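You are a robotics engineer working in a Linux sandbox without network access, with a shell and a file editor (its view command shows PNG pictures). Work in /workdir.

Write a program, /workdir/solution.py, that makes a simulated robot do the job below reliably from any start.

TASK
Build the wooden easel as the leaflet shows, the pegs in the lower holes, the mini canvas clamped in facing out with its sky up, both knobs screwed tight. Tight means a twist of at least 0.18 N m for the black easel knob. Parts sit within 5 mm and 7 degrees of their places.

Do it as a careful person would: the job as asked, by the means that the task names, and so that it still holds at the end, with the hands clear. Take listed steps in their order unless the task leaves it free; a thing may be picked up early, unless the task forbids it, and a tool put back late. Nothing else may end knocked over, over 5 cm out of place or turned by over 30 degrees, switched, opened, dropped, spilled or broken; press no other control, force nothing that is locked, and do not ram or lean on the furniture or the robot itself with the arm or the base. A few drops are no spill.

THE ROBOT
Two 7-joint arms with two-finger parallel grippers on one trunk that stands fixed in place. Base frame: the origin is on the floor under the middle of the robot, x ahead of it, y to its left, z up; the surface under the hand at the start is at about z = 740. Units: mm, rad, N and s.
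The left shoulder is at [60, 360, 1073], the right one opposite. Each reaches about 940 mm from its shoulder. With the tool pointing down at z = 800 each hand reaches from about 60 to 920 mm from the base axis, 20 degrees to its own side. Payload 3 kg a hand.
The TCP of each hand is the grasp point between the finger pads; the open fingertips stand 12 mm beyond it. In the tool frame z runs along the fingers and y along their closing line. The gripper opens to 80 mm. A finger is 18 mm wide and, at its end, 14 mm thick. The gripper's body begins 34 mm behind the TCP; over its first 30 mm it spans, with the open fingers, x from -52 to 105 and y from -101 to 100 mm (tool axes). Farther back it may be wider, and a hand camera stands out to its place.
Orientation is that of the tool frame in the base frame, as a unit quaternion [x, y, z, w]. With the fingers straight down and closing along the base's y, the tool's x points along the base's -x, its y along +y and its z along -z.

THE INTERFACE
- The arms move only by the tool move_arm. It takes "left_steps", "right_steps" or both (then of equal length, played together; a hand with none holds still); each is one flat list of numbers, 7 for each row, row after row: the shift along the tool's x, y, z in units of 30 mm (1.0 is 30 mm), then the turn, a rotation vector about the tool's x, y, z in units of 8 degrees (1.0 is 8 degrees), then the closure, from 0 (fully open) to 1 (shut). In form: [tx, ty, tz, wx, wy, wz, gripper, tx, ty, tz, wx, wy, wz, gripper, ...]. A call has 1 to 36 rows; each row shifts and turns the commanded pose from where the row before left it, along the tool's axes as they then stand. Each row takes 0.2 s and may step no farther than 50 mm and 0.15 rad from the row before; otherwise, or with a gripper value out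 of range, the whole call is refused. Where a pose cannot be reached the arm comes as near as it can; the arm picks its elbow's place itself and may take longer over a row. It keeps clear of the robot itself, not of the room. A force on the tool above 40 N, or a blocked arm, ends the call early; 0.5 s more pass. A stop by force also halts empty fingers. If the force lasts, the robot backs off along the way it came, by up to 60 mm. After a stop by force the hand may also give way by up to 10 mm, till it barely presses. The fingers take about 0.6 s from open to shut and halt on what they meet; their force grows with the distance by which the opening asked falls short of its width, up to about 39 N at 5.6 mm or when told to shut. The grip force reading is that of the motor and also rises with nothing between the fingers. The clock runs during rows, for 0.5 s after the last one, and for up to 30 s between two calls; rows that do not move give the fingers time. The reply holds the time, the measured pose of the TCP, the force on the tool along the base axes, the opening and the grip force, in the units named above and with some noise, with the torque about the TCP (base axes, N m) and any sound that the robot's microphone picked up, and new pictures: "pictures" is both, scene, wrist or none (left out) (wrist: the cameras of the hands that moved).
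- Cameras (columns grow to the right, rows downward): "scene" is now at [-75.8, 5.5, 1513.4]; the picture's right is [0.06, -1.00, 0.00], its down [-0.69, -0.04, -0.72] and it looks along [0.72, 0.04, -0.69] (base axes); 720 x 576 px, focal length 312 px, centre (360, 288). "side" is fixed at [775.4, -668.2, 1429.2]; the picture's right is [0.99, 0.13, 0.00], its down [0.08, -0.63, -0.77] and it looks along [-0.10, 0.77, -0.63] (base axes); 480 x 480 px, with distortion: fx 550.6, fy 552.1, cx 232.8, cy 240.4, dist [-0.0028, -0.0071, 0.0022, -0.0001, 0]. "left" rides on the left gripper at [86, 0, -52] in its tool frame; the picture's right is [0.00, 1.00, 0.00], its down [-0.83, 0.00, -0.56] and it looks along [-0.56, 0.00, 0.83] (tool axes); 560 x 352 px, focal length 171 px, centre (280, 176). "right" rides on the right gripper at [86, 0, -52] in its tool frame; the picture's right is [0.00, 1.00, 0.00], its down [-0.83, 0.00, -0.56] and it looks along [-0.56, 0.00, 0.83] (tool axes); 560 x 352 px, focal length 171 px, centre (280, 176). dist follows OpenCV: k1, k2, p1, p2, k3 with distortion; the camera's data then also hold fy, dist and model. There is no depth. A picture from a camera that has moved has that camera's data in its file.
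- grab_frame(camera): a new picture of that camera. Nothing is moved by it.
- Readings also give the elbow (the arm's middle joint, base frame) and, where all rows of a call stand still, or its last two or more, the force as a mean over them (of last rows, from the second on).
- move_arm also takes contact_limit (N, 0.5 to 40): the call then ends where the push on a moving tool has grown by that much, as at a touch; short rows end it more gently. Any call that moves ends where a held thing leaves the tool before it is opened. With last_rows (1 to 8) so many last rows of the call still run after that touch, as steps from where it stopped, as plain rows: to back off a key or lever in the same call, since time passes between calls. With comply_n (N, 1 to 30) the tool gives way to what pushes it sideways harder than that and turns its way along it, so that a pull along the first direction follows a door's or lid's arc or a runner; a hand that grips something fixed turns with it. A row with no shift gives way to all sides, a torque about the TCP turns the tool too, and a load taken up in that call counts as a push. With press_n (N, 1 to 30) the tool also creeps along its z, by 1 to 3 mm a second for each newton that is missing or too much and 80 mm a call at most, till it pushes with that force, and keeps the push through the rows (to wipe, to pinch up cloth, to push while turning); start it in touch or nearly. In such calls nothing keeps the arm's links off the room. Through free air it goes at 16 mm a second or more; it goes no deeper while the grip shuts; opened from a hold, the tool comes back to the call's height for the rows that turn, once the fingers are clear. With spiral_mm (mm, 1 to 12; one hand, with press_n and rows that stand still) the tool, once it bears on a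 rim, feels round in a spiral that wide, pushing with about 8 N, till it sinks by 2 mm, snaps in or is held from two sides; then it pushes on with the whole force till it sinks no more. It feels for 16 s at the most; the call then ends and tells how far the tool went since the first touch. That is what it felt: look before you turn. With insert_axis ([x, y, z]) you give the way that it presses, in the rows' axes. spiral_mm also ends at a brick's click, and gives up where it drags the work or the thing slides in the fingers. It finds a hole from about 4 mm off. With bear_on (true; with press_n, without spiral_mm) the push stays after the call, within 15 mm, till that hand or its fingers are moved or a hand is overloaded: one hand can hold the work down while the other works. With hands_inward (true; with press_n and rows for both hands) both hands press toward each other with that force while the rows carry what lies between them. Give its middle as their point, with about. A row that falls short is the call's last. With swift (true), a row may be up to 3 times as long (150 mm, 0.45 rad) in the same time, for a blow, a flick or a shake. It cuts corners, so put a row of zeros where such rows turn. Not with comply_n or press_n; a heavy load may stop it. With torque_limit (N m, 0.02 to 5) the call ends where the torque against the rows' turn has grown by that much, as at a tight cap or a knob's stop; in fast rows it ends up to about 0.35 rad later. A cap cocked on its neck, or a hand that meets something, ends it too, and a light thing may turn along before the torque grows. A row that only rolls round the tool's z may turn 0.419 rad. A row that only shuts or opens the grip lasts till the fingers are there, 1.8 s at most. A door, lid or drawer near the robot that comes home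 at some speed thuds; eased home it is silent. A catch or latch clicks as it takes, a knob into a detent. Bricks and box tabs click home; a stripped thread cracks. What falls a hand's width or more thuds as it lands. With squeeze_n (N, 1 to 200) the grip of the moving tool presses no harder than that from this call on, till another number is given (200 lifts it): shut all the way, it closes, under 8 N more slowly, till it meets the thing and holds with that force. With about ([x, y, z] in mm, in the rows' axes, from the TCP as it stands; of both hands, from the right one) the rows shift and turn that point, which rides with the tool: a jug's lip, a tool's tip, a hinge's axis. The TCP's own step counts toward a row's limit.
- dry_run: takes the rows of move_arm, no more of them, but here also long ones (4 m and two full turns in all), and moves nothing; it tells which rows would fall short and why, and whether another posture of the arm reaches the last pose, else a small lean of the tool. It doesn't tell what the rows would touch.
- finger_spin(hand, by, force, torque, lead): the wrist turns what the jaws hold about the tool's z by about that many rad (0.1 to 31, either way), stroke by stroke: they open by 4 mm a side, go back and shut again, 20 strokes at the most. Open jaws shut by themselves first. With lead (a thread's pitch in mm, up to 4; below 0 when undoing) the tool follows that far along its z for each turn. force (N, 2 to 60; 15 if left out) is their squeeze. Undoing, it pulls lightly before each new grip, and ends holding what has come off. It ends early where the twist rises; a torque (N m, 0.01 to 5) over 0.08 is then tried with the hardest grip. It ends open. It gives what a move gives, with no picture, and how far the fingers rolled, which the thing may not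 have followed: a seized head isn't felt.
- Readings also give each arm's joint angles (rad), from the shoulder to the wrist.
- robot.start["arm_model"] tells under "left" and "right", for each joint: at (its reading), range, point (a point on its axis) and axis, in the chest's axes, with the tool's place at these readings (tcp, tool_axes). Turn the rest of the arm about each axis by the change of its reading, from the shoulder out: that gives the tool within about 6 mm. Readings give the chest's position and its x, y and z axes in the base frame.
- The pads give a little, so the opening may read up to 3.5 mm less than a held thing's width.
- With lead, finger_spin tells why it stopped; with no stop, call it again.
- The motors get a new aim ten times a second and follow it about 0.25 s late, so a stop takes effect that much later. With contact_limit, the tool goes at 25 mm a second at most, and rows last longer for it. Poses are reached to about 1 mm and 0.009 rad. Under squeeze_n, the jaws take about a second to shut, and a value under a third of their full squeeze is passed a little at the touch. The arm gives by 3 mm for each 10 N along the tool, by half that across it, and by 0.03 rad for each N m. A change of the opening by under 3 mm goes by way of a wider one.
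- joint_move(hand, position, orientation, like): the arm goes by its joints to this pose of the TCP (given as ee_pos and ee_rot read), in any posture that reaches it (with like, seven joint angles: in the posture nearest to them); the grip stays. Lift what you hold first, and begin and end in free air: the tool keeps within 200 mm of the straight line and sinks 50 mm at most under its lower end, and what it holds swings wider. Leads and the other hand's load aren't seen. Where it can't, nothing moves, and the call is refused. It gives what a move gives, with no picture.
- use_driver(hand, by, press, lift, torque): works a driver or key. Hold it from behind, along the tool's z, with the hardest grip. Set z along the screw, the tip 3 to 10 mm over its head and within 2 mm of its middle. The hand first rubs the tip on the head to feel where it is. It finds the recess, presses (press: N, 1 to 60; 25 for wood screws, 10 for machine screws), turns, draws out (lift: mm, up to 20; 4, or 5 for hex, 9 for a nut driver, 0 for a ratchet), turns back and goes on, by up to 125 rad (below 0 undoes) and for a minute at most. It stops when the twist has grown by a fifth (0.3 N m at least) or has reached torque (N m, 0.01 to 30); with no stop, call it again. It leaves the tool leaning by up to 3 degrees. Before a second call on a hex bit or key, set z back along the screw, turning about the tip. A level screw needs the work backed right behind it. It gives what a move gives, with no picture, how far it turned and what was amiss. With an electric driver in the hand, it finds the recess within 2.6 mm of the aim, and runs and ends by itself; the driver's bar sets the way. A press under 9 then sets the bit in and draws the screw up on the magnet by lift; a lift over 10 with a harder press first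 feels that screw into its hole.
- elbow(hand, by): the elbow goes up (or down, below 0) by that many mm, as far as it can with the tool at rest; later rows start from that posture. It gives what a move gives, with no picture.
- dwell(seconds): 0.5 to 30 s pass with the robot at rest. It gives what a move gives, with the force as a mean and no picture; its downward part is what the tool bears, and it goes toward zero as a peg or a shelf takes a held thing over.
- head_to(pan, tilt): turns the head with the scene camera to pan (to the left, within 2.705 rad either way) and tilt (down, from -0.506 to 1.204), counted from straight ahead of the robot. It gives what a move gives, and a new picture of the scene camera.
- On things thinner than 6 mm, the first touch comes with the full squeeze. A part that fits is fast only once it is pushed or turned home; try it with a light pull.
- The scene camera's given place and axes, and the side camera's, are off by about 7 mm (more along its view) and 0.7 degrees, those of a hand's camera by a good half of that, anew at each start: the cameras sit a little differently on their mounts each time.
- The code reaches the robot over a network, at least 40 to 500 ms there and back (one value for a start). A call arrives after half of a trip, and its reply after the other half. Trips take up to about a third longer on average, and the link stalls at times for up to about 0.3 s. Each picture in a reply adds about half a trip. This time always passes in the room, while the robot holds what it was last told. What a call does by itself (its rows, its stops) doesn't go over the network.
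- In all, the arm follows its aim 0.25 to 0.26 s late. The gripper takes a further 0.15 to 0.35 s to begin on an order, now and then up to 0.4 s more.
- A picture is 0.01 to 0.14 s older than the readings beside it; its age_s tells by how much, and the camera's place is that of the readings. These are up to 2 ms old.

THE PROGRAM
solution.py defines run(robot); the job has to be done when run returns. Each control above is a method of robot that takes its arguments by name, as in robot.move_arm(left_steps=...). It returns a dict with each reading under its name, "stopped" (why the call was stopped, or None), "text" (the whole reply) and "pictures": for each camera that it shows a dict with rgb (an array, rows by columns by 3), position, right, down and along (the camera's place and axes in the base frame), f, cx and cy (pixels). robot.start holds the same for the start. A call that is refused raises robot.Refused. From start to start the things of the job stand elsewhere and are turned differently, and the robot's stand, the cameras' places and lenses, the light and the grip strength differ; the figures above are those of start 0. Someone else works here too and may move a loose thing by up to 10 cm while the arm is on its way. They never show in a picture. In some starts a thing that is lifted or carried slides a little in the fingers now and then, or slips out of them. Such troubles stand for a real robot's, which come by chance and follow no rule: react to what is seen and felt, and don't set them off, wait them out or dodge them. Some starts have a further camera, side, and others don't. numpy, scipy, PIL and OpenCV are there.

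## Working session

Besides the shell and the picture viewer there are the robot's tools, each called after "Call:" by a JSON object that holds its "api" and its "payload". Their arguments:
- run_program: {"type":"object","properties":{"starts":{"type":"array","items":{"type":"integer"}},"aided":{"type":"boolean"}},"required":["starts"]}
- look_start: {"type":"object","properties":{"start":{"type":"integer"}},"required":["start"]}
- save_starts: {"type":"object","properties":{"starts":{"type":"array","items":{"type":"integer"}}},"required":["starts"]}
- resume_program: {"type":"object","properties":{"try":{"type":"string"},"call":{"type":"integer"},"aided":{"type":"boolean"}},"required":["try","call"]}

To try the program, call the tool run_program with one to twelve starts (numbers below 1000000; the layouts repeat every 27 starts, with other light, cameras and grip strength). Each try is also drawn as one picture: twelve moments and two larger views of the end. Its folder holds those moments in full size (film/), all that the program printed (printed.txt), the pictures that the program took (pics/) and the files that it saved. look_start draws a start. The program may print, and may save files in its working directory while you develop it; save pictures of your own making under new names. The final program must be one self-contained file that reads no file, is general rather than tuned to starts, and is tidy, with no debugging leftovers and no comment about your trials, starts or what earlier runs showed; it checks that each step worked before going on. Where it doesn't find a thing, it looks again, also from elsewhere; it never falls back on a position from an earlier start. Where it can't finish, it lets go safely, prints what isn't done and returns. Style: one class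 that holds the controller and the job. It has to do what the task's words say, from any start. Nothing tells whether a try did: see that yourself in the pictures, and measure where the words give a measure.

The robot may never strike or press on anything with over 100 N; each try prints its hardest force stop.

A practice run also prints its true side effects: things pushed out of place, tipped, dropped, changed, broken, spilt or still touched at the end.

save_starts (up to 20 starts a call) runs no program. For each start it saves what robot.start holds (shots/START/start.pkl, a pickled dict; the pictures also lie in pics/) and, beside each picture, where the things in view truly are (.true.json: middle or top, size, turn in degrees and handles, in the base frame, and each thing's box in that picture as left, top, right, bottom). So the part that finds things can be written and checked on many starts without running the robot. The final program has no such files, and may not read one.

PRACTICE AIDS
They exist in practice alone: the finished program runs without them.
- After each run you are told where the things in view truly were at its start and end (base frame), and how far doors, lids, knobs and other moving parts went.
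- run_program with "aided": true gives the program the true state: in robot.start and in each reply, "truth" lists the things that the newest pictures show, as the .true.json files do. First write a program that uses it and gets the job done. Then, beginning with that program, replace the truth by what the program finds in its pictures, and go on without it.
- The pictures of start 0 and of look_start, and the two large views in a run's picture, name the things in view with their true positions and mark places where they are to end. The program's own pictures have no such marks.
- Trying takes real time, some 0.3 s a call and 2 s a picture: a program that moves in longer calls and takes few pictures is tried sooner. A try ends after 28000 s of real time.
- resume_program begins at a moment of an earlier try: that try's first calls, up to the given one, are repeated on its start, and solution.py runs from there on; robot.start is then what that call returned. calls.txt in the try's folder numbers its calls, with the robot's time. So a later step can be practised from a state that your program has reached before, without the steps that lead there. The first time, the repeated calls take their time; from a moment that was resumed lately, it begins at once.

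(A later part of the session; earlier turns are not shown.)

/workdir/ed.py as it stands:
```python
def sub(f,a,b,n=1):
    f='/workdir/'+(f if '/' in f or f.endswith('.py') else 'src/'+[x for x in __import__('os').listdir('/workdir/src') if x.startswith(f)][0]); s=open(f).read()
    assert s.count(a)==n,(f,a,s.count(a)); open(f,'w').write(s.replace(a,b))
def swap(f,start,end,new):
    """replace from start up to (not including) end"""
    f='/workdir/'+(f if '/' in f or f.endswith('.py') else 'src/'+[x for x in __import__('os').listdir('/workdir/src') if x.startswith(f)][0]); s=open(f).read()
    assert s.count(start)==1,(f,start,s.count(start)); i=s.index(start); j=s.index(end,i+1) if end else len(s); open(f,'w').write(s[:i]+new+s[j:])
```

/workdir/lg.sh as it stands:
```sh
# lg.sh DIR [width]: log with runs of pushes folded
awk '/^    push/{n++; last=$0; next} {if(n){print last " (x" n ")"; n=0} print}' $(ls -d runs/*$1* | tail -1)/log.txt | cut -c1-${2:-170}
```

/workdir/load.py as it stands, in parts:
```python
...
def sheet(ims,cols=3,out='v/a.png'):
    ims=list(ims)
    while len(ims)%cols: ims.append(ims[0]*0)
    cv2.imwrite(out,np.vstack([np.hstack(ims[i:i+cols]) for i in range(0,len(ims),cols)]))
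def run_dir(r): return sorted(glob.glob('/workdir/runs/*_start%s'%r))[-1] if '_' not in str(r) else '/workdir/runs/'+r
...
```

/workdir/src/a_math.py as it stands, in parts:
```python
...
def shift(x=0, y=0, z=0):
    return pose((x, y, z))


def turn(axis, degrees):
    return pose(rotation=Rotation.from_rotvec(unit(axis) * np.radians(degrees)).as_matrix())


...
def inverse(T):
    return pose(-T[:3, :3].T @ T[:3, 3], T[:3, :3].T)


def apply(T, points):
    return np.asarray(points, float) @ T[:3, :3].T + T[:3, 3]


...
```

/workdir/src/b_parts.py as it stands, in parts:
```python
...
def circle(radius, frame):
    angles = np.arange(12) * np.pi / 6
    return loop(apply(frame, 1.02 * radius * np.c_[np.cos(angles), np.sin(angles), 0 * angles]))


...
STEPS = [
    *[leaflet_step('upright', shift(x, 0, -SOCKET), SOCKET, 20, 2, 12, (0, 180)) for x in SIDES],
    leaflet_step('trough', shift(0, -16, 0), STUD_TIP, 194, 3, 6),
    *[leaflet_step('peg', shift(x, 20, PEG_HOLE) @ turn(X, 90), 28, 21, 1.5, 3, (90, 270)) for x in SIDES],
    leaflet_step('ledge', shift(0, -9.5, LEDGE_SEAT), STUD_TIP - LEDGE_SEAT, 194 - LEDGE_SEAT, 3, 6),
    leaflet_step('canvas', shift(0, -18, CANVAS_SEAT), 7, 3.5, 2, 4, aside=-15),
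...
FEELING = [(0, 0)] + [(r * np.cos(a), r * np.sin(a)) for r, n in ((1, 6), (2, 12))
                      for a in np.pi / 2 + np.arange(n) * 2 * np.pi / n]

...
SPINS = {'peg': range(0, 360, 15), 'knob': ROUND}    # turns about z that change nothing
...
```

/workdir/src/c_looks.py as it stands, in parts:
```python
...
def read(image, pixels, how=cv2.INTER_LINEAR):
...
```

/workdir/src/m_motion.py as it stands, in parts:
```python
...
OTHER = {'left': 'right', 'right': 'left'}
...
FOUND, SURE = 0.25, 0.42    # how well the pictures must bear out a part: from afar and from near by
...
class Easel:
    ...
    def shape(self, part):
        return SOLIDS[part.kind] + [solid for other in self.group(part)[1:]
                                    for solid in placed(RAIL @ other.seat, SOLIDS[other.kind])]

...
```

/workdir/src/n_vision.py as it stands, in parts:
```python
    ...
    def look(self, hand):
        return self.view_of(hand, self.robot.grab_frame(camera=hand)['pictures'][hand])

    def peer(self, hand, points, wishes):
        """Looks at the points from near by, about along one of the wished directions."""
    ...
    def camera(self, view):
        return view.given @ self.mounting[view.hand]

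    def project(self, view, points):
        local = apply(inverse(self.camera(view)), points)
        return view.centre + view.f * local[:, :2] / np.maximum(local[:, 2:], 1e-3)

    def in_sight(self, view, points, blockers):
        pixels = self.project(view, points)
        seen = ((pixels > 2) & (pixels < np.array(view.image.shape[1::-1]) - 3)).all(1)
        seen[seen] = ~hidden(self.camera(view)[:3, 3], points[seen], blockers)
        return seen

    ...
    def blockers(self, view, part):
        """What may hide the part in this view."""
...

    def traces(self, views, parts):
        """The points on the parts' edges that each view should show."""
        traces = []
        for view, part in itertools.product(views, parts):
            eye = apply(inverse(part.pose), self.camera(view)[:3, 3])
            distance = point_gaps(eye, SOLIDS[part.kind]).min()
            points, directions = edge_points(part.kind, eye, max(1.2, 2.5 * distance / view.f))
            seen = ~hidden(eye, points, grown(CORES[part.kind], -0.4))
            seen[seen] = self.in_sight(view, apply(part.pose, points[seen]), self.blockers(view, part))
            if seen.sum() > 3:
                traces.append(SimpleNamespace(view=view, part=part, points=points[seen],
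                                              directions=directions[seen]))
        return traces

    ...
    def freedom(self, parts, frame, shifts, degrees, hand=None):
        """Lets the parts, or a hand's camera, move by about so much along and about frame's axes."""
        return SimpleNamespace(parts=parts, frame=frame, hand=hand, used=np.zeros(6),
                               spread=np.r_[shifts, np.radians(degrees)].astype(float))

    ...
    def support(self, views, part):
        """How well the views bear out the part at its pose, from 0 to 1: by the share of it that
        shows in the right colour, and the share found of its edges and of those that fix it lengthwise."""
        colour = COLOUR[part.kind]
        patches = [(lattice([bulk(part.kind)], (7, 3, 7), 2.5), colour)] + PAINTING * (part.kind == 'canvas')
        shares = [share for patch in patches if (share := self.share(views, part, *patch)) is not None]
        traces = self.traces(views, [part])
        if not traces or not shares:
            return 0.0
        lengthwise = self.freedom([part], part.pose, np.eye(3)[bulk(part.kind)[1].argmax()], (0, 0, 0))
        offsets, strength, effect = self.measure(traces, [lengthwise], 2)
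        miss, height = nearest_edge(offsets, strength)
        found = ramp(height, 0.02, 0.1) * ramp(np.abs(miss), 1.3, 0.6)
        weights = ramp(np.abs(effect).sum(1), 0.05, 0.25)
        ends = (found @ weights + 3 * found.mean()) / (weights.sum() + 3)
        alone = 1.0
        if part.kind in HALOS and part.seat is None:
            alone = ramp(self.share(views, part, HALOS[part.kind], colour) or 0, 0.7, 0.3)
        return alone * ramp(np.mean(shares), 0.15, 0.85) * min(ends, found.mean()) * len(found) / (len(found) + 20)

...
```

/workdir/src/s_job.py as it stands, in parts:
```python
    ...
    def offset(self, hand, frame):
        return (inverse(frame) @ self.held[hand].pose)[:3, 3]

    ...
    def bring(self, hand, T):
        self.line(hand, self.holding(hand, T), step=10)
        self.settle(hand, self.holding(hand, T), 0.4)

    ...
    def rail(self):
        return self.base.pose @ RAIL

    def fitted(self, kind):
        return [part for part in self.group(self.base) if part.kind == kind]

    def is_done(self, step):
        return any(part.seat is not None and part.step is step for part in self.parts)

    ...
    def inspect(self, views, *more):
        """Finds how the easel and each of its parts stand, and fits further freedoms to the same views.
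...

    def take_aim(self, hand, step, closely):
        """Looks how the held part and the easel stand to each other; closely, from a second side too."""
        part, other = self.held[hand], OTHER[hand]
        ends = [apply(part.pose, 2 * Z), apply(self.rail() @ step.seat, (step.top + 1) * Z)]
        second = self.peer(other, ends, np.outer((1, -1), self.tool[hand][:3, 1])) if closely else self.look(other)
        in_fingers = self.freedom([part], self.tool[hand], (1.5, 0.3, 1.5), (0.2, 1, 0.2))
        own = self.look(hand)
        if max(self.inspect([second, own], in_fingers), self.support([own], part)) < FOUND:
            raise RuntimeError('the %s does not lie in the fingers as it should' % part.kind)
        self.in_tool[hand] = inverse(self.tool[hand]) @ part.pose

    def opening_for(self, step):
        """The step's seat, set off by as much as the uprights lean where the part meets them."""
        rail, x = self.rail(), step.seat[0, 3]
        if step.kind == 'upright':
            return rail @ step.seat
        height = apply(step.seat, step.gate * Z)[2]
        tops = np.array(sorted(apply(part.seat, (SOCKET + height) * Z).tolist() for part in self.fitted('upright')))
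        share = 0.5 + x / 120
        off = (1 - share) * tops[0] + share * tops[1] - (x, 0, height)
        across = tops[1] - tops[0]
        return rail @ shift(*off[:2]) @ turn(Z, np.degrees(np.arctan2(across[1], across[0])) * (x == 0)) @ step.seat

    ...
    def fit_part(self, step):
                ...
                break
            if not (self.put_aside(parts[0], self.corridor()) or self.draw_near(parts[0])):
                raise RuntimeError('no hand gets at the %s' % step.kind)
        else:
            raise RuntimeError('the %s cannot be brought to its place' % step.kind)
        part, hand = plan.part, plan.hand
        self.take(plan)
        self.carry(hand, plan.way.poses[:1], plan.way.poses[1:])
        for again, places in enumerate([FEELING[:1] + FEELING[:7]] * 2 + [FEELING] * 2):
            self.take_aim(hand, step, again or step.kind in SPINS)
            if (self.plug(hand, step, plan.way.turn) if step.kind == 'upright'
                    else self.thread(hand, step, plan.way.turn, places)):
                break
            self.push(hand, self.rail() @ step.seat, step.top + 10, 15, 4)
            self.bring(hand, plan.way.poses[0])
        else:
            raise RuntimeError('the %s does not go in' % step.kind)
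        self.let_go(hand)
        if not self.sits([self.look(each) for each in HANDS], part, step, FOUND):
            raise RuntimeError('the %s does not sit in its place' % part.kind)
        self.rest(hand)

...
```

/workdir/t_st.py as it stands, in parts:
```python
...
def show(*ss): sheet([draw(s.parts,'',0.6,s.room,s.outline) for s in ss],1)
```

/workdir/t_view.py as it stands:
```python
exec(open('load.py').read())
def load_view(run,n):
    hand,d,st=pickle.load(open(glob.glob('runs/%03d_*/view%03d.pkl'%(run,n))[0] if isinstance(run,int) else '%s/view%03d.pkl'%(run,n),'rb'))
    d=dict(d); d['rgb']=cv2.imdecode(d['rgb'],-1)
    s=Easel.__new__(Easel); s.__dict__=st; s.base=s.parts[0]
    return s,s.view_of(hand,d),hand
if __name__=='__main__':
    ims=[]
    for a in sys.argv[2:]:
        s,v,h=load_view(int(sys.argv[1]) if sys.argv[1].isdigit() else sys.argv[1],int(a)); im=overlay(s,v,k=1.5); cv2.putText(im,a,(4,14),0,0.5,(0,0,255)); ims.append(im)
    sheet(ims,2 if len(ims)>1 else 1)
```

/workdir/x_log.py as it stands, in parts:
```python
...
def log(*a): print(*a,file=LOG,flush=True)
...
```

View /workdir/runs/042_start206/film.png

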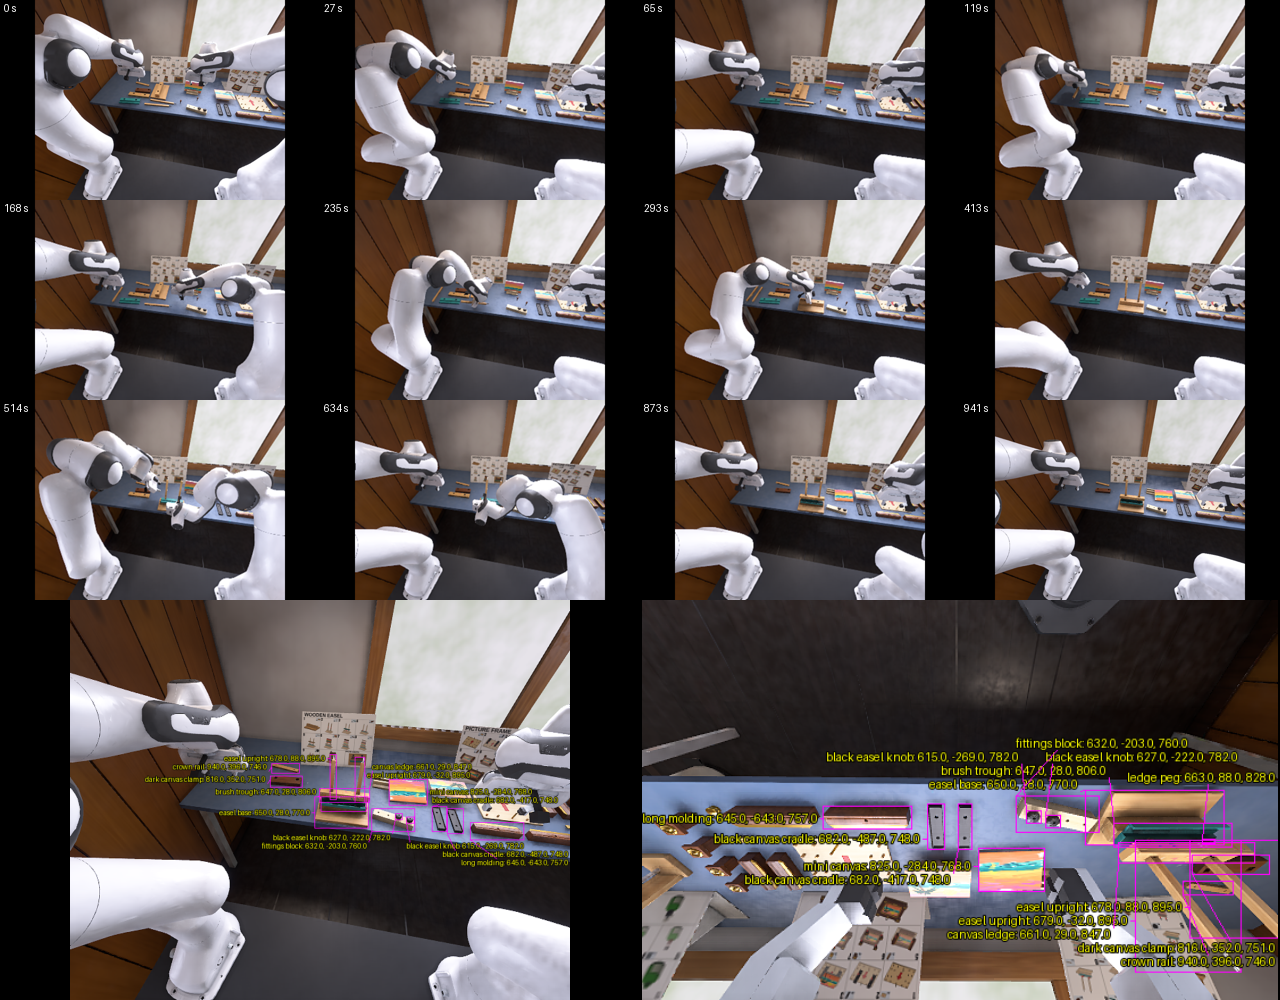

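```bash
cd /workdir; export OMP_NUM_THREADS=1 OPENBLAS_NUM_THREADS=1; cat t_zoom.py; for s in 202 205 209 201 203; do echo == $s; sh lg.sh 042_start$s 200 | awk '/^TAKE/{p=($4=="peg" && NF==6)} p' | grep -v "confirm\|survey\|^   bas" | cut -c1-150; done
```

```text
__name__='x'
exec(open('t_view.py').read())
VERBOSE=True; ims=[]
for a in sys.argv[1:]:
    r,n,kind,*z=a.split(':'); s,v,h=load_view(sorted(glob.glob('runs/*_start'+r))[-1] if '_' not in r else 'runs/'+r,int(n))
    p=min([p for p in s.known() if p.kind.startswith(kind)],key=lambda p:np.linalg.norm((p.pose@bulk(p.kind)[0])[:3,3]-s.tool[h][:3,3]))
    f=s.sliding([p],2.5,1.5) if s.held[h] is not p and p.seat is None else s.freedom([p],p.pose,(1.5,1.5,1.5),(.5,.5,.5)); s.fit([v],[f],scan=[f]); print(a,end=''); print('   -> %.2f'%s.support([v],p))
    tr=s.traces([v],[p]); miss,height=nearest_edge(*s.measure(tr,[],2)[:2]); U=s.project(v,apply(p.pose,tr[0].points))
    x,y,k=map(float,z[0].split(',')) if z else (280,176,1.25)
    M=np.array([[k,0,350-k*x],[0,k,220-k*y]]); im=cv2.warpAffine(v.image[...,::-1].astype(np.uint8),M,(700,440),flags=cv2.INTER_CUBIC)
    for u,m,hh in zip(U,miss,height): cv2.circle(im,tuple(np.round(M@(*u,1)).astype(int).tolist()),1,(0,255,0) if abs(m)<1 and hh>.06 else (0,0,255) if hh>.06 else (255,0,255),-1)
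    ims.append(im)
sheet(ims,2 if len(ims)>1 else 1)
== 202
TAKE c222 t454 peg right firm0 
  held w12.8 f41 -0.0,0.0,0.5|0.0,-0.0,0.0
  inspect v44 m7.1,7.1,7.4,9.0,6.1 base d0.6,0.1 ? peg d-1.2,0.1,0.3 ? lean 0.0,0.1 0.8,0.4
    push 0.0,0.5,19.4>-5: -0.0,0.8,0.2 F-0.7,0.1,-0.8 (x2)
  inspect v46 m8.1,8.8,8.8,7.7,6.0 base d0.4,0.0 ? peg d-0.1,0.1,-0.4 ? lean 0.5,0.8 -0.3,0.4
TAKE c252 t520 peg right firm0 
  held w12.8 f41 -0.7,0.0,0.2|0.0,-0.3,0.0
  inspect v49 m6.3,7.0,8.7,9.0,4.7 base d0.8,0.0 ? peg d2.8,-0.0,-3.5 ? lean 0.2,0.2 -0.0,1.2
    push 1.8,1.5,31.6>18: 1.1,1.0,24.1 F-0.4,-0.5,-0.9 (x8)
  inspect v51 m4.1,6.8,8.6,8.8,4.1 base d0.6,0.0 ? peg d0.5,-0.1,-0.1 ? lean -0.2,0.3 -0.4,1.7
    push 0.9,0.6,31.5>18: 1.0,0.7,24.3 F-0.9,-1.0,0.4 (x8)
  inspect v53 m4.3,6.9,8.6,8.8,4.2 base d0.4,0.0 ? peg d-0.4,0.0,-0.0 ? lean -0.1,0.5 -0.1,1.5
    push 1.7,3.2,32.5>18: 1.5,3.5,23.9 F-1.8,0.2,-0.3 (x19)
  inspect v55 m4.5,6.8,8.7,9.0,4.0 base d0.2,0.1 ? peg d0.2,-0.0,-0.0 ? lean -0.0,0.4 -0.4,1.5
    push -0.2,-4.3,20.1>-5: 0.1,-4.1,-4.2 F-0.5,0.2,-0.3 (x15)
  inspect v57 m6.4,8.7,8.7,6.8,5.3 base d0.5,0.0 ? peg d0.4,0.1,1.2 ? lean 0.2,0.6 -2.9,1.1
== 205
TAKE c275 t513 peg right firm0 
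  held w13.2 f25 0.6,0.0,-0.3|0.0,0.3,0.0
  inspect v59 m7.1,8.5,8.5,9.0,6.9 base d1.6,0.0 ? peg d3.5,0.1,-0.7 ? lean 1.3,-0.3 0.2,0.0
    push 0.5,1.3,31.6>18: 1.0,0.5,26.4 F-1.0,0.5,-0.1 (x8)
  inspect v61 m7.0,8.6,8.4,8.9,6.6 base d0.2,0.0 ? peg d0.1,0.1,-0.2 ? lean 0.4,-0.1 -0.4,0.1
    push 1.9,1.2,31.6>18: 2.0,0.6,25.8 F-1.0,0.6,1.1 (x8)
  inspect v63 m7.0,8.4,8.6,9.0,6.8 base d0.5,0.2 ? peg d-0.5,-0.0,0.2 ? lean 0.6,-0.2 -0.6,0.1
    push 1.9,1.9,31.9>18: 1.7,2.3,25.1 F-0.5,0.4,0.3 (x19)
  inspect v65 m7.1,8.7,8.5,9.3,6.8 base d1.0,0.5 ? peg d0.6,-0.1,0.0 ? lean 0.5,-0.3 0.0,0.0
    push -0.9,-2.4,17.8>-5: -1.0,-1.9,-1.6 F-1.2,1.1,-0.1 (x14)
  inspect v67 m8.1,9.3,8.9,8.1,6.4 base d0.3,0.1 ? peg d-0.1,-0.0,0.5 ? lean -2.4,0.7 0.6,0.3
TAKE c612 t962 peg right firm0 
  held w13.0 f25 -0.4,0.0,-0.3|0.0,0.2,0.0
  inspect v70 m7.4,8.4,8.8,9.4,6.4 base d0.4,0.0 ? peg d-0.9,0.0,-0.3 ? lean -3.5,-0.9 0.6,0.2
    push -0.0,1.0,17.3>-5: 0.3,0.7,1.5 F-0.9,-0.6,-0.9 (x2)
  inspect v72 m7.5,9.3,8.3,7.7,5.3 base d0.5,0.1 ? peg d0.1,-0.1,1.1 ? lean -2.1,0.9 -0.2,0.3
== 209
TAKE c265 t472 peg right firm0 
  held w13.3 f25 -0.4,0.0,-0.2|0.0,0.3,0.0
  inspect v48 m7.0,7.7,9.1,9.1,7.0 base d1.0,0.2 ? peg d1.4,0.1,-2.2 ? lean 0.4,-0.5 1.2,-0.5
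    push 1.2,0.1,32.4>18: 1.0,0.4,25.2 F-0.4,0.1,0.0 (x8)
  inspect v50 m8.5,7.8,8.8,9.1,7.3 base d0.6,0.1 ? peg d1.3,0.1,-0.7 ? lean 0.7,-0.1 0.5,0.0
    push 1.6,-0.0,32.2>18: 1.5,0.1,24.7 F-1.0,-0.3,0.9 (x8)
  inspect v52 m5.8,7.7,8.9,9.1,7.4 base d0.3,0.0 ? peg d0.0,-0.0,-0.3 ? lean -0.1,-0.4 0.7,-0.8
    push 1.1,3.4,32.2>18: 0.6,4.1,23.7 F-2.1,0.6,-0.4 (x19)
  inspect v54 m7.5,7.5,8.8,9.3,7.2 base d0.5,0.3 ? peg d-0.3,0.1,0.1 ? lean -0.4,-0.3 0.8,-0.3
    push 1.3,2.6,31.9>18: 1.1,1.6,23.2 F-1.4,0.1,-0.1 (x19)
TROUBLE c637 the peg does not go in @ fit_part
    push -0.4,0.3,43.6>-8: 1.9,-2.9,-3.8 F0.6,0.6,-0.5 (x1)
TAKE c684 t1014 peg right firm0 
  held w13.0 f25 -0.0,0.0,-0.0|0.0,0.1,0.0
  inspect v69 m8.6,9.1,8.9,9.4,7.3 base d0.3,0.1 ? peg d-1.3,0.1,0.0 ? lean -0.2,-0.1 0.3,0.0
    push -0.2,-0.8,20.7>-5: -0.7,-0.3,0.4 F-0.4,-0.2,0.1 (x2)
  inspect v71 m7.8,9.3,8.9,8.4,5.7 base d0.6,0.0 ? peg d-0.1,0.1,0.6 ? lean -1.1,0.4 -0.2,0.4
TAKE c719 t1078 peg right firm0 
  held w13.2 f25 -0.1,0.0,-0.2|0.0,-0.2,0.0
  inspect v74 m5.4,7.1,8.6,9.3,6.9 base d0.5,0.0 ? peg d-0.1,-0.2,0.7 ? lean -0.6,0.4 0.2,0.6
    push -0.4,-0.4,21.2>-5: -0.3,-0.1,0.8 F-0.1,0.1,0.5 (x4)
  inspect v76 m7.1,9.2,8.6,8.0,5.3 base d0.6,0.0 ? peg d0.6,0.1,0.9 ? lean -0.0,0.7 -0.4,0.7
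== 201
TAKE c197 t398 peg right firm0 
  held w12.9 f42 0.4,0.0,-0.0|0.0,-0.1,0.0
  inspect v42 m8.5,8.1,8.4,8.6,7.0 base d1.6,0.1 ? peg d1.8,-0.0,-1.5 ? lean 1.3,0.4 0.8,0.4
    push 0.6,-1.6,17.7>-5: 0.2,-1.7,-2.4 F-0.5,-1.4,0.6 (x7)
  inspect v44 m8.3,8.6,9.0,8.4,6.2 base d1.2,0.1 ? peg d1.1,-0.0,0.3 ? lean -0.2,0.2 0.2,0.6
TAKE c256 t504 peg right firm0 
  held w13.0 f42 0.4,0.0,-0.4|0.0,-0.1,0.0
  inspect v47 m8.6,7.8,8.9,9.2,6.8 base d0.8,0.1 ? peg d0.0,-0.2,0.8 ? lean -2.1,-2.0 0.8,0.4
    push 0.8,-0.0,18.5>-5: 0.0,0.3,0.2 F-0.9,-0.6,-0.3 (x3)
  inspect v49 m7.6,8.6,8.9,8.9,5.6 base d0.9,0.1 ? peg d0.7,-0.2,0.1 ? lean 0.2,0.9 1.9,0.8
== 203
TAKE c334 t639 peg right firm0 
   ! c344 stopped in row 6 (right hand): the held thing left the tool; the commanded pose is now the measured one []
TROUBLE c344 the peg slipped out of the fingers @ fit_part>take>take>line>drive>drive
  inspect v80 m8.0,9.1,8.0,7.8,0.0 base d0.7,0.1 ? peg d0.7,0.0,2.2 ? lean -4.3,1.2 -4.5,1.3
TAKE c407 t774 peg right firm0 
  held w12.9 f26 -0.4,0.0,0.0|0.0,-0.0,0.0
  inspect v87 m6.7,7.4,8.9,9.1,7.2 base d0.3,0.1 ? peg d0.2,-0.0,0.1 ? lean -3.3,0.5 -2.9,0.2
    push 0.1,-0.0,19.1>-5: 0.3,-0.1,0.5 F-0.5,0.6,-0.5 (x2)
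  inspect v89 m8.0,9.0,9.1,8.5,6.0 base d0.4,0.1 ? peg d0.5,0.1,0.5 ? lean -1.2,0.8 -4.1,0.8
TAKE c442 t852 peg right firm0 
  held w13.4 f26 -0.6,0.0,0.0|0.0,0.2,0.0
  inspect v92 m5.2,7.2,8.7,9.3,6.4 base d0.4,0.2 ? peg d0.5,-0.0,-0.6 ? lean -0.7,0.5 -3.3,0.8
    push -0.8,-1.4,17.6>-5: -0.9,-1.4,-1.7 F0.2,0.2,0.6 (x7)
  inspect v94 m6.5,8.9,8.8,8.4,5.5 base d1.0,0.1 ? peg d0.3,0.2,-1.0 ? lean -0.1,0.8 -3.5,0.9
```

```bash
cd /workdir; export OMP_NUM_THREADS=1 OPENBLAS_NUM_THREADS=1; cat t_view.py | head -12; cat > t_aim.py <<'EOF'
__name__='x'
exec(open('t_view.py').read())
def both(r,n):
    d=run_dir(r); s2,v2,h2=load_view(d,n-1); s,v,h=load_view(d,n); return s,[v2,v],h
def crop(s,v,parts,centre,k,w=430,hh=300):
    x,y=s.project(v,np.array([centre]))[0]
    M=np.array([[k,0,w/2-k*x],[0,k,hh/2-k*y]]); im=cv2.warpAffine(v.image[...,::-1].astype(np.uint8),M,(w,hh),flags=cv2.INTER_CUBIC)
    for t in s.traces([v],parts):
        for u in s.project(v,apply(t.part.pose,t.points)): cv2.circle(im,tuple(np.round(M@(*u,1)).astype(int).tolist()),1,(0,255,0),-1)
    return im
if sys.argv[0].endswith('t_aim.py'):
  ims=[]
  for a in sys.argv[1:]:
    r,n=a.split(':'); s,V,h=both(r,int(n)); p=s.held[h]; c=apply(p.pose,15*Z); ups=s.fitted('upright')+s.fitted('crown')
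    ims+=[crop(s,V[0],[p]+ups,c,5),crop(s,V[1],[p]+ups,c,3.5)]; was=p.pose
    s.inspect(V,s.freedom([p], s.tool[h], (1.5, 0.3, 1.5), (0.2, 1, 0.2))); print(a,(inverse(was)@p.pose)[:3,3],'eye',apply(inverse(s.tool[h]),s.camera(V[0])[:3,3]))
    ims+=[crop(s,V[0],[p]+ups,c,5)]
  sheet(ims,3)
EOF
python t_aim.py 202:49 205:59 209:48
```

```text
exec(open('load.py').read())
def load_view(run,n):
    hand,d,st=pickle.load(open(glob.glob('runs/%03d_*/view%03d.pkl'%(run,n))[0] if isinstance(run,int) else '%s/view%03d.pkl'%(run,n),'rb'))
    d=dict(d); d['rgb']=cv2.imdecode(d['rgb'],-1)
    s=Easel.__new__(Easel); s.__dict__=st; s.base=s.parts[0]
    return s,s.view_of(hand,d),hand
if __name__=='__main__':
    ims=[]
    for a in sys.argv[2:]:
        s,v,h=load_view(int(sys.argv[1]) if sys.argv[1].isdigit() else sys.argv[1],int(a)); im=overlay(s,v,k=1.5); cv2.putText(im,a,(4,14),0,0.5,(0,0,255)); ims.append(im)
    sheet(ims,2 if len(ims)>1 else 1)
202:49 [ 2.8 -0.  -3.5] eye [  19.2 -156.3   69.9]
205:59 [ 3.5  0.1 -0.7] eye [  14.1 -275.7   -4.6]
209:48 [ 1.4  0.1 -2.2] eye [  19.3 -262.2   -5.6]
```

View /workdir/v/a.png

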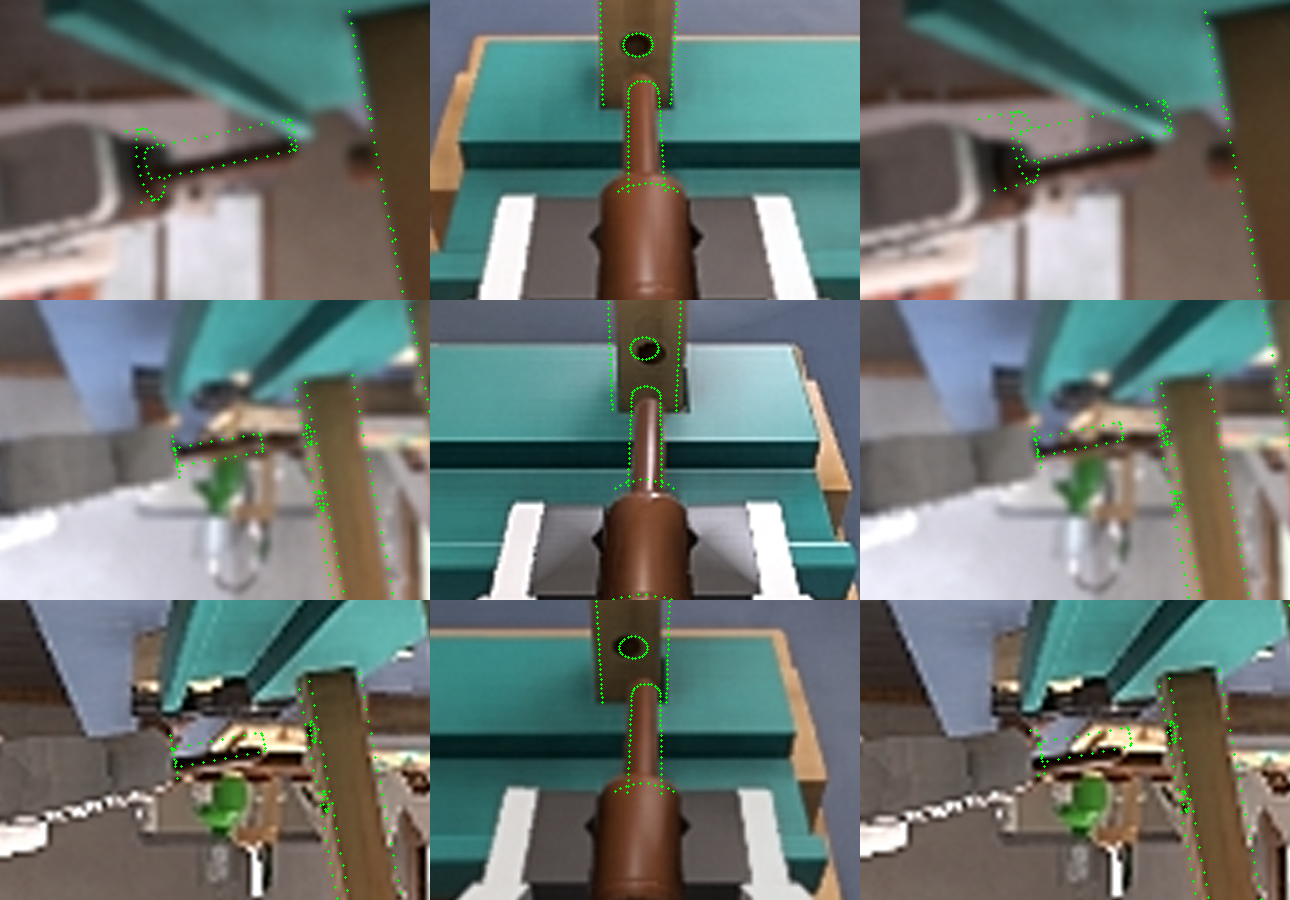

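```bash
cd /workdir; export OMP_NUM_THREADS=1 OPENBLAS_NUM_THREADS=1; cat > t_aim2.py <<'EOF'
import re
exec(open('t_aim.py').read())
for d in sorted(glob.glob('runs/%s'%sys.argv[1])):
    blocks=open(d+'/log.txt').read().split('TAKE ')[1:]
    for b in blocks:
        w=b.split('\n')[0].split()
        if w[2]!=sys.argv[2] or len(w)>5 or '\n    push' not in b: continue
        ins=re.findall(r'inspect v(\d+) .*?%s d(\S+)'%w[2],b); pushes=re.findall(r'push \S+: (\S+)',b)
        nk=len(pushes); n=int(ins[0][0]); out=[]
        for frame,sp in ((shift(),(1.5,.3,1.5)),(turn(Y,-45),(1.8,.3,.5)),(turn(Y,-45),(1.8,.3,.25)),(shift(),(.01,.01,.01))):
            s,V,h=both(os.path.basename(d),n); p=s.held[h]; was=p.pose
            for q in s.parts:
                if q.seat is not None: q.step=STEPS[q.step.number]
            step=[t for t in STEPS if not s.is_done(t)][0]
            m=s.inspect(V,s.freedom([p], s.tool[h]@frame, sp, (0.2, 1, 0.2))); out.append(s.offset(h,s.opening_for(step)))
        ok=np.array(eval(pushes[-1])); 
        print(d[-3:],n,'pokes',nk,'ok at',ok[:2],'|',*['%5.1f,%5.1f'%tuple((ok+o-out[0])[:2]) for o in out[1:]],sep='  ',flush=True)
EOF
sed -i '1i import os' t_aim2.py; python t_aim2.py '042*' peg > v/q1.txt 2>&1 & python t_aim2.py '042*' knob > v/q2.txt 2>&1; wait; cat v/q1.txt; echo; cat v/q2.txt; python t_zoom.py 211:14:upr 211:28:upr 211:110:led 211:13:upr
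```

```text
200  44  pokes  2  ok at  [ 0.8 -0.5]  |    0.7, -1.4    0.7, -1.5    0.8, -1.5
200  49  pokes  3  ok at  [ 1.5 -0.2]  |    1.5, -0.5    1.4, -0.3    1.5, -0.5
201  42  pokes  7  ok at  [ 0.2 -1.7]  |    0.3, -0.1    0.3, -0.1    0.3, -0.5
201  47  pokes  3  ok at  [0.  0.3]  |   -0.0, -0.2   -0.1, -0.2   -0.0, -0.6
202  44  pokes  2  ok at  [-0.   0.8]  |    0.0,  0.3    0.0,  0.2    0.0,  0.0
202  49  pokes  50  ok at  [ 0.1 -4.1]  |   -0.1, -1.3   -0.1, -1.1   -0.1, -1.2
203  87  pokes  2  ok at  [ 0.3 -0.1]  |    0.3, -0.1    0.3, -0.1    0.3, -0.1
203  92  pokes  7  ok at  [-0.9 -1.4]  |   -0.9, -1.0   -1.0, -1.0   -0.9, -1.0
204  44  pokes  7  ok at  [ 0.5 -1.1]  |    0.5, -0.8    0.5, -0.8    0.5, -0.5
204  49  pokes  3  ok at  [ 0.8 -0.2]  |    0.8, -0.6    0.8, -1.7    0.8, -1.4
205  59  pokes  49  ok at  [-1.  -1.9]  |   -1.0, -0.5   -1.0, -0.4   -1.1,  0.0
205  70  pokes  2  ok at  [0.3 0.7]  |    0.3,  0.5    0.3,  0.5    0.3,  0.3
206  47  pokes  3  ok at  [ 0.6 -0.9]  |    0.6, -1.6    0.6, -1.5   -0.8, -2.4
206  52  pokes  6  ok at  [-0.3 -2.3]  |   -0.3, -2.3   -0.3, -2.2   -0.3, -2.0
207  44  pokes  7  ok at  [-0.1 -0.8]  |   -0.1,  0.0   -0.1,  0.0   -0.1, -0.5
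207  49  pokes  3  ok at  [-0.3  0.3]  |   -0.4, -1.2   -0.5, -1.1   -0.4, -1.4
208  42  pokes  3  ok at  [-0.7  0.1]  |   -0.8,  0.0    0.4,  0.4   -0.3,  0.5
208  47  pokes  2  ok at  [-0.7 -0.4]  |   -0.7, -1.7   -0.7, -0.6   -0.7, -1.2
209  48  pokes  55  ok at  [ 1.9 -2.9]  |    1.9, -0.9    1.9, -0.9    1.9, -1.1
209  69  pokes  2  ok at  [-0.7 -0.3]  |   -0.7, -0.7   -0.7, -0.8   -0.7, -1.2
209  74  pokes  4  ok at  [-0.3 -0.1]  |   -0.3, -0.2   -0.4, -1.3   -0.4, -1.1
210  42  pokes  3  ok at  [-0.7  0.7]  |   -0.7,  0.7   -0.7,  0.7   -0.7,  0.9
210  47  pokes  2  ok at  [0.2 0.4]  |    0.2,  0.4    0.2,  0.4    0.2,  0.4
211  102  pokes  3  ok at  [0.  0.9]  |   -0.0,  0.9   -0.1,  0.9   -0.1,  0.1
211  107  pokes  2  ok at  [-1.   0.2]  |   -1.0,  0.1   -1.0,  0.0   -1.0, -0.0

200  94  pokes  1  ok at  [-0.8  0.1]  |   -1.6,  0.1   -1.9,  0.1   -2.4,  0.2
200  105  pokes  1  ok at  [ 0.7 -0.6]  |    0.6, -0.6    0.5, -0.6    0.4, -0.5
201  79  pokes  1  ok at  [-0.1 -0.4]  |   -0.6, -0.4   -1.0, -0.4   -0.6, -0.3
201  90  pokes  1  ok at  [1.2 0.7]  |    0.3,  0.8   -0.0,  0.8   -1.1,  1.0
202  97  pokes  1  ok at  [-0.6  0.7]  |   -1.9,  0.6   -2.5,  0.6   -2.2,  0.5
202  108  pokes  1  ok at  [-0.1 -0.5]  |    1.2, -0.4    1.5, -0.4    1.6, -1.4
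203  121  pokes  1  ok at  [ 0.2 -0.2]  |   -0.9, -0.2   -1.1, -0.2   -0.4, -0.5
203  134  pokes  1  ok at  [-0.1 -0.3]  |   -0.1, -0.3   -0.0, -0.3   -0.1, -0.3
204  97  pokes  1  ok at  [-0.   0.2]  |   -0.4,  0.2   -0.6,  0.2   -0.4,  0.3
204  108  pokes  1  ok at  [ 0.4 -0.1]  |    0.2, -0.1    0.1, -0.1    0.3, -0.6
205  102  pokes  1  ok at  [-0.6 -0.2]  |   -0.9, -0.1   -1.1, -0.1   -1.2, -0.1
205  113  pokes  32  ok at  [ 1.9 -1.3]  |   -1.0, -1.3   -0.9, -1.2   -1.1, -1.2
207  81  pokes  1  ok at  [1.7 0.6]  |    1.4,  0.6    1.3,  0.6    1.5,  0.7
207  92  pokes  1  ok at  [-0.3 -0.6]  |   -0.5, -0.6   -0.5, -0.6   -0.5, -0.6
208  79  pokes  1  ok at  [-0.1 -0.1]  |   -0.3, -0.1   -0.3, -0.1    0.7, -1.4
208  90  pokes  3  ok at  [-1.2  1.2]  |   -2.4,  1.2   -2.3,  1.2   -2.2,  1.1
209  106  pokes  1  ok at  [-0.2  0.4]  |   -0.2,  0.4   -0.3,  0.4    0.0,  0.0
209  117  pokes  1  ok at  [-0.3 -0.4]  |   -1.6, -0.4   -1.7, -0.5   -1.1, -0.6
210  79  pokes  1  ok at  [-0.9  0.1]  |   -1.4,  0.2   -1.4,  0.2   -1.0, -0.2
210  90  pokes  1  ok at  [ 1.3 -0.7]  |    0.4, -0.6    0.3, -0.6    0.4, -0.7
211:14:upr   -> 0.34
211:28:upr   -> 0.35
211:110:led   -> 0.30
211:13:upr   -> 0.82
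```

View /workdir/v/a.png

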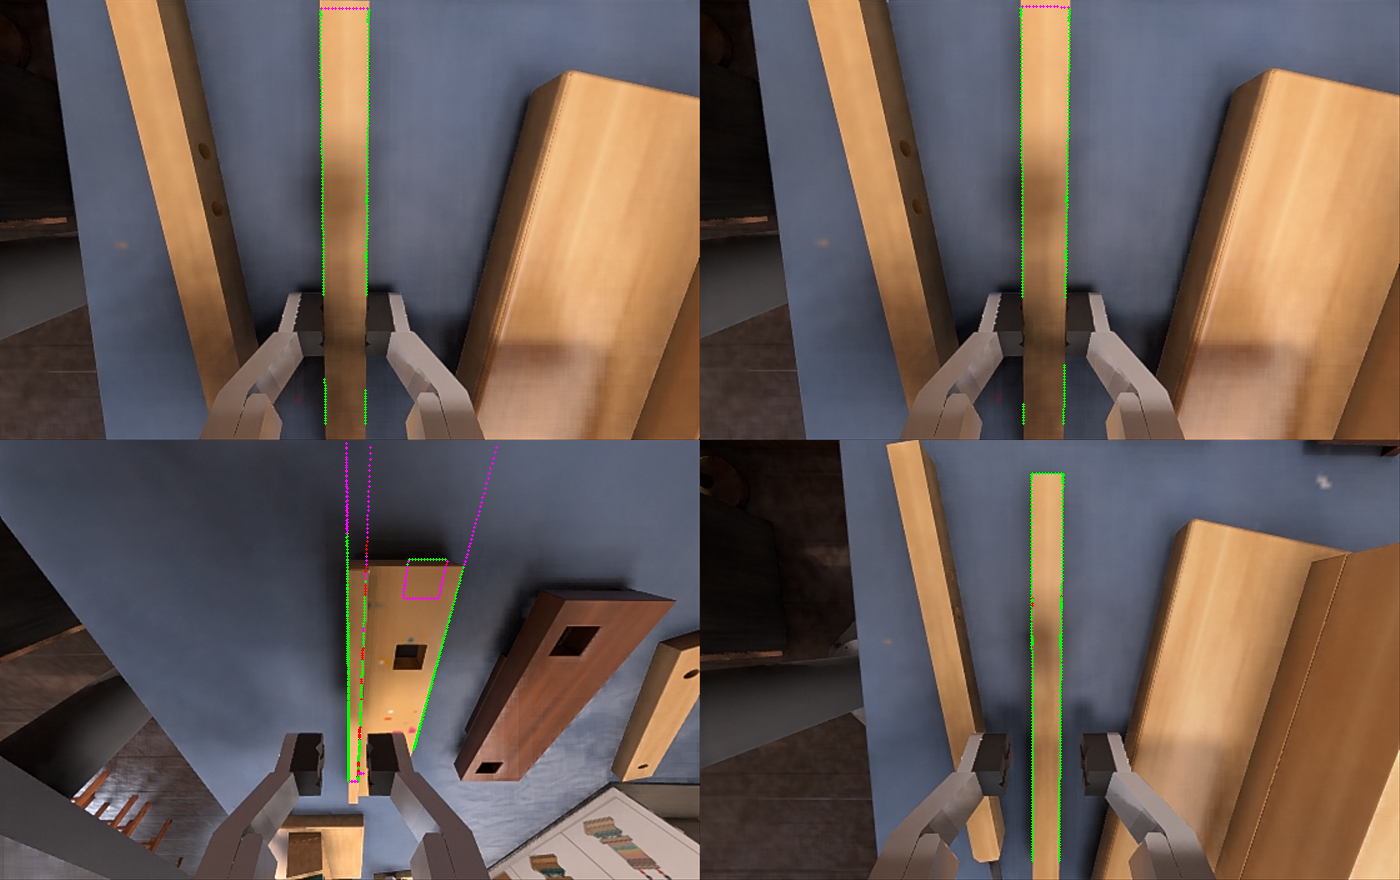

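```bash
cd /workdir; export OMP_NUM_THREADS=1 OPENBLAS_NUM_THREADS=1; cat > e_10.py <<'EOF'
from ed import *
sub('n_','''    def in_sight(self, view, points, blockers):
        pixels = self.project(view, points)
        seen = ((pixels > 2) & (pixels < np.array(view.image.shape[1::-1]) - 3)).all(1)
''','''    def in_sight(self, view, points, blockers, margin=2):
        pixels = self.project(view, points)
        seen = ((pixels > margin) & (pixels < np.array(view.image.shape[1::-1]) - 1 - margin)).all(1)
''')
sub('n_','''    def traces(self, views, parts):
        """The points on the parts' edges that each view should show."""''','''    def traces(self, views, parts, margin=7):
        """The points on the parts' edges that each view should show, a margin of pixels from its border."""''')
sub('n_',"apply(part.pose, points[seen]), self.blockers(view, part))","apply(part.pose, points[seen]), self.blockers(view, part), margin)")
sub('n_',"traces = self.traces(views, [part])\n","traces = self.traces(views, [part], 11)\n")
sub('b_',"for a in np.pi / 2 + np.arange(n) * 2 * np.pi / n]","for a in np.arange(n) * 2 * np.pi / n - np.pi / 2]")
swap('s_',"    def take_aim(","    def opening_for(",'''    def take_aim(self, hand, step, again):
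        """Looks how the held part and the easel stand to each other; if need be, from a second side too."""
        part, other, peg = self.held[hand], OTHER[hand], step.kind == 'peg'
        ends = [apply(part.pose, 2 * Z), apply(self.rail() @ step.seat, (step.top + 1) * Z)]
        sides = np.outer((1, -1), self.tool[hand][:3, 1]) - 0.7 * peg * Z
        second = self.peer(other, ends, sides) if again or step.kind in SPINS else self.look(other)
        # The hand's own camera cannot tell how far off a small part is, and the second view may mislead:
        # so every other time, the grip is trusted in this.
        depth = 0.5 if step.kind in SPINS and (again + peg) % 2 else 1.5
        in_fingers = self.freedom([part], self.tool[hand] @ turn(Y, -45), (1.5, 0.3, depth), (0.2, 1, 0.2))
        own = self.look(hand)
        if max(self.inspect([second, own], in_fingers), self.support([own], part)) < FOUND:
            raise RuntimeError('the %s does not lie in the fingers as it should' % part.kind)
        self.in_tool[hand] = inverse(self.tool[hand]) @ part.pose

''')
sub('s_','''        for again, places in enumerate([FEELING[:1] + FEELING[:7]] * 2 + [FEELING] * 2):
            self.take_aim(hand, step, again or step.kind in SPINS)
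''','''        as_taken = self.in_tool[hand]
        for again, places in enumerate([FEELING[:1] + FEELING[:7]] * 2 + [FEELING] * 2):
            self.take_aim(hand, step, again)
''')
sub('s_','''            self.bring(hand, plan.way.poses[0])
        else:''','''            if step.kind in SPINS:
                self.in_tool[hand] = as_taken
            self.bring(hand, plan.way.poses[0])
        else:''')
sub('s_',"(1.5, 0.3, depth)","(1.6, 0.3, depth)")
sub('s_',"self.tool[hand] @ turn(Y, -45), (1.6","self.tool[hand] @ turn(Y, -45 * (depth < 1)), (1.5")
EOF
python e_10.py; python t_zoom.py 211:14:upr 211:28:upr 211:55:upr 211:69:upr;  sh lg.sh 042_start203 170 | grep -v "^   [a-z]* [0-9.]* " | grep -B4 -A4 "TROUBLE.*\(base\|canvas\)"; grep -h "final" runs/042_start20[0-5]/log.txt | cut -c1-330; grep -c stray runs/042*/log.txt | tr '\n' ' '
```

```text
211:14:upr   -> 0.81
211:28:upr   -> 0.89
211:55:upr   -> 0.89
211:69:upr   -> 0.83
    push -0.0,0.0,44.9>-8: 0.7,0.0,-0.9 F-0.4,0.4,1.0 (x1)
  confirm v18 m0.95 d0.8,0.4 ?
TAKE c83 t173 base left soft60 >610,-10,-90
  confirm v19 m0.84 d0.8,0.0 ?
TROUBLE c92 the fingers did not close on the base @ set_base>relocate>take>take
survey c139 t268 cpu2 views12 room140 -3.7,0.1,1.8|-0.5,0.3,-0.0 1.6,-2.1,8.6|-0.1,-0.3,0.0
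TAKE c139 t268 base left soft60 >610,-10,-89
  confirm v32 m0.85 d1.7,0.1 ?
  confirm v33 m0.72 d0.3,0.1 ?
--
TAKE c159 t311 canvas right firm18 >630,-420,0
  confirm v35 m0.85 d1.4,0.0 ?
  confirm v36 m0.88 d0.6,0.1 ?
  held w15.7 f26 -1.0,0.0,-0.8|0.0,0.5,-0.0
TROUBLE c174 the canvas slipped out of the fingers @ gather_pegs>reach_past_canvas>put_aside>relocate>carry>travel>go>go>drive>drive
survey c222 t425 cpu4 views12 room134 -3.7,0.1,1.8|-0.5,0.3,-0.0 1.6,-2.1,8.6|-0.1,-0.3,0.0
TAKE c222 t425 peg right firm55 >690,-240,89
  confirm v49 m0.66 d0.3,0.0 ?
  held w12.9 f26 0.0,0.0,-0.3|0.0,0.0,0.0
   final tro 0.1,0.2,-1.5/1 led 0.0,-0.6,-1.6/0 cla 0.1,1.0,-0.6/0 can 0.9,1.7,-0.1/0 kno -0.5,-0.4,0.1/0 kno 0.1,0.5,-0.1/0 upr 0.1,0.1,0.0/0 upr -0.1,0.1,0.0/0 cro 0.3,0.2,-0.2/0 peg -0.0,0.2,0.6/2 peg 0.1,0.2,-0.5/2
   final tro -0.2,0.4,-0.5/1 led -0.2,-0.4,-0.5/1 cla -1.1,0.8,0.6/1 can -0.2,0.2,0.0/0 kno -0.0,0.0,0.0/0 kno -0.4,-0.6,0.1/0 upr 0.0,0.0,-0.0/0 upr -0.0,-0.0,0.0/0 cro -0.0,-1.1,0.7/0 peg -0.1,0.0,0.8/1 peg -0.0,0.0,0.6/0
   final tro -0.4,0.1,-0.9/1 led -0.1,-0.2,-0.5/1 cla -0.3,0.3,-0.3/0 can -3.2,1.3,-0.0/0 kno -0.1,-0.1,0.2/0 kno -0.4,-0.9,0.3/0 upr 0.0,-0.0,0.0/0 upr 0.0,-0.0,-0.0/0 cro -0.1,-0.1,-0.1/0 peg 0.1,0.1,0.3/1 peg -0.1,0.3,-5.7/0
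   final tro -0.0,1.0,-0.6/1 led 0.2,0.3,-0.2/1 cla -0.5,-0.1,0.2/0 can -2.3,1.6,-0.0/1 kno 0.0,-0.3,0.3/0 kno -0.0,0.0,0.0/0 upr 0.0,-0.0,0.0/0 upr 0.0,0.0,-0.0/0 cro -0.4,0.2,0.2/0 peg -0.1,0.0,-0.4/0 peg -0.0,-0.0,0.0/1
   final tro 0.2,0.4,-0.7/1 led 0.2,0.2,-0.5/1 cla -0.4,-0.7,-0.1/0 can -0.8,1.3,-0.0/1 kno -0.0,-0.9,0.6/0 kno 1.0,-0.9,0.3/0 upr 0.0,-0.0,0.0/0 upr 0.0,0.0,-0.0/0 cro -0.2,-0.3,0.3/0 peg 0.1,0.0,0.4/1 peg 0.1,-0.0,0.7/1
   final tro -0.1,0.3,-0.4/1 led -0.1,-0.5,-0.7/1 cla -1.2,0.3,0.3/0 can 1.6,0.4,-0.0/0 kno 0.0,-0.0,0.0/0 kno 0.1,0.4,-0.2/0 upr 0.0,-0.0,0.0/0 upr -0.0,0.0,-0.0/0 cro -0.4,-1.7,0.9/0 peg 0.0,0.1,3.6/1 peg 0.1,-0.1,1.7/0
runs/042_start200/log.txt:1 runs/042_start201/log.txt:0 runs/042_start202/log.txt:0 runs/042_start203/log.txt:0 runs/042_start204/log.txt:1 runs/042_start205/log.txt:1 runs/042_start206/log.txt:1 runs/042_start207/log.txt:0 runs/042_start208/log.txt:0 runs/042_start209/log.txt:0 runs/042_start210/log.txt:1 runs/042_start211/log.txt:0 
```

```bash
cd /workdir; ls runs/042_start203/film | tr '\n' ' '; cat > endpics.py <<'EOF'
import sys,glob,cv2,numpy as np
exec(open('t_view.py').read().split("if __name__")[0])
ims=[]
for d in sorted(glob.glob('runs/%s_*'%sys.argv[1])):
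    im=cv2.imread(d+'/film.png'); f=sorted(glob.glob(d+'/film/*'))
    sc=[x for x in f if 'end' not in x]; im=cv2.imread(sc[-1]); h,w=im.shape[:2]
    c=cv2.resize(im[int(.2*h):int(.62*h),int(.36*w):int(.76*w)],(400,336),interpolation=cv2.INTER_CUBIC); cv2.putText(c,d[-3:],(4,20),0,0.7,(0,255,255),2); ims.append(c)
sheet(ims,4)
EOF
python endpics.py 042
```

```text
00_0s.png 01_38s.png 02_119s.png 03_168s.png 04_242s.png 05_362s.png 06_595s.png 07_817s.png 08_1012s.png 09_1244s.png 10_1638s.png 11_1856s.png 
```

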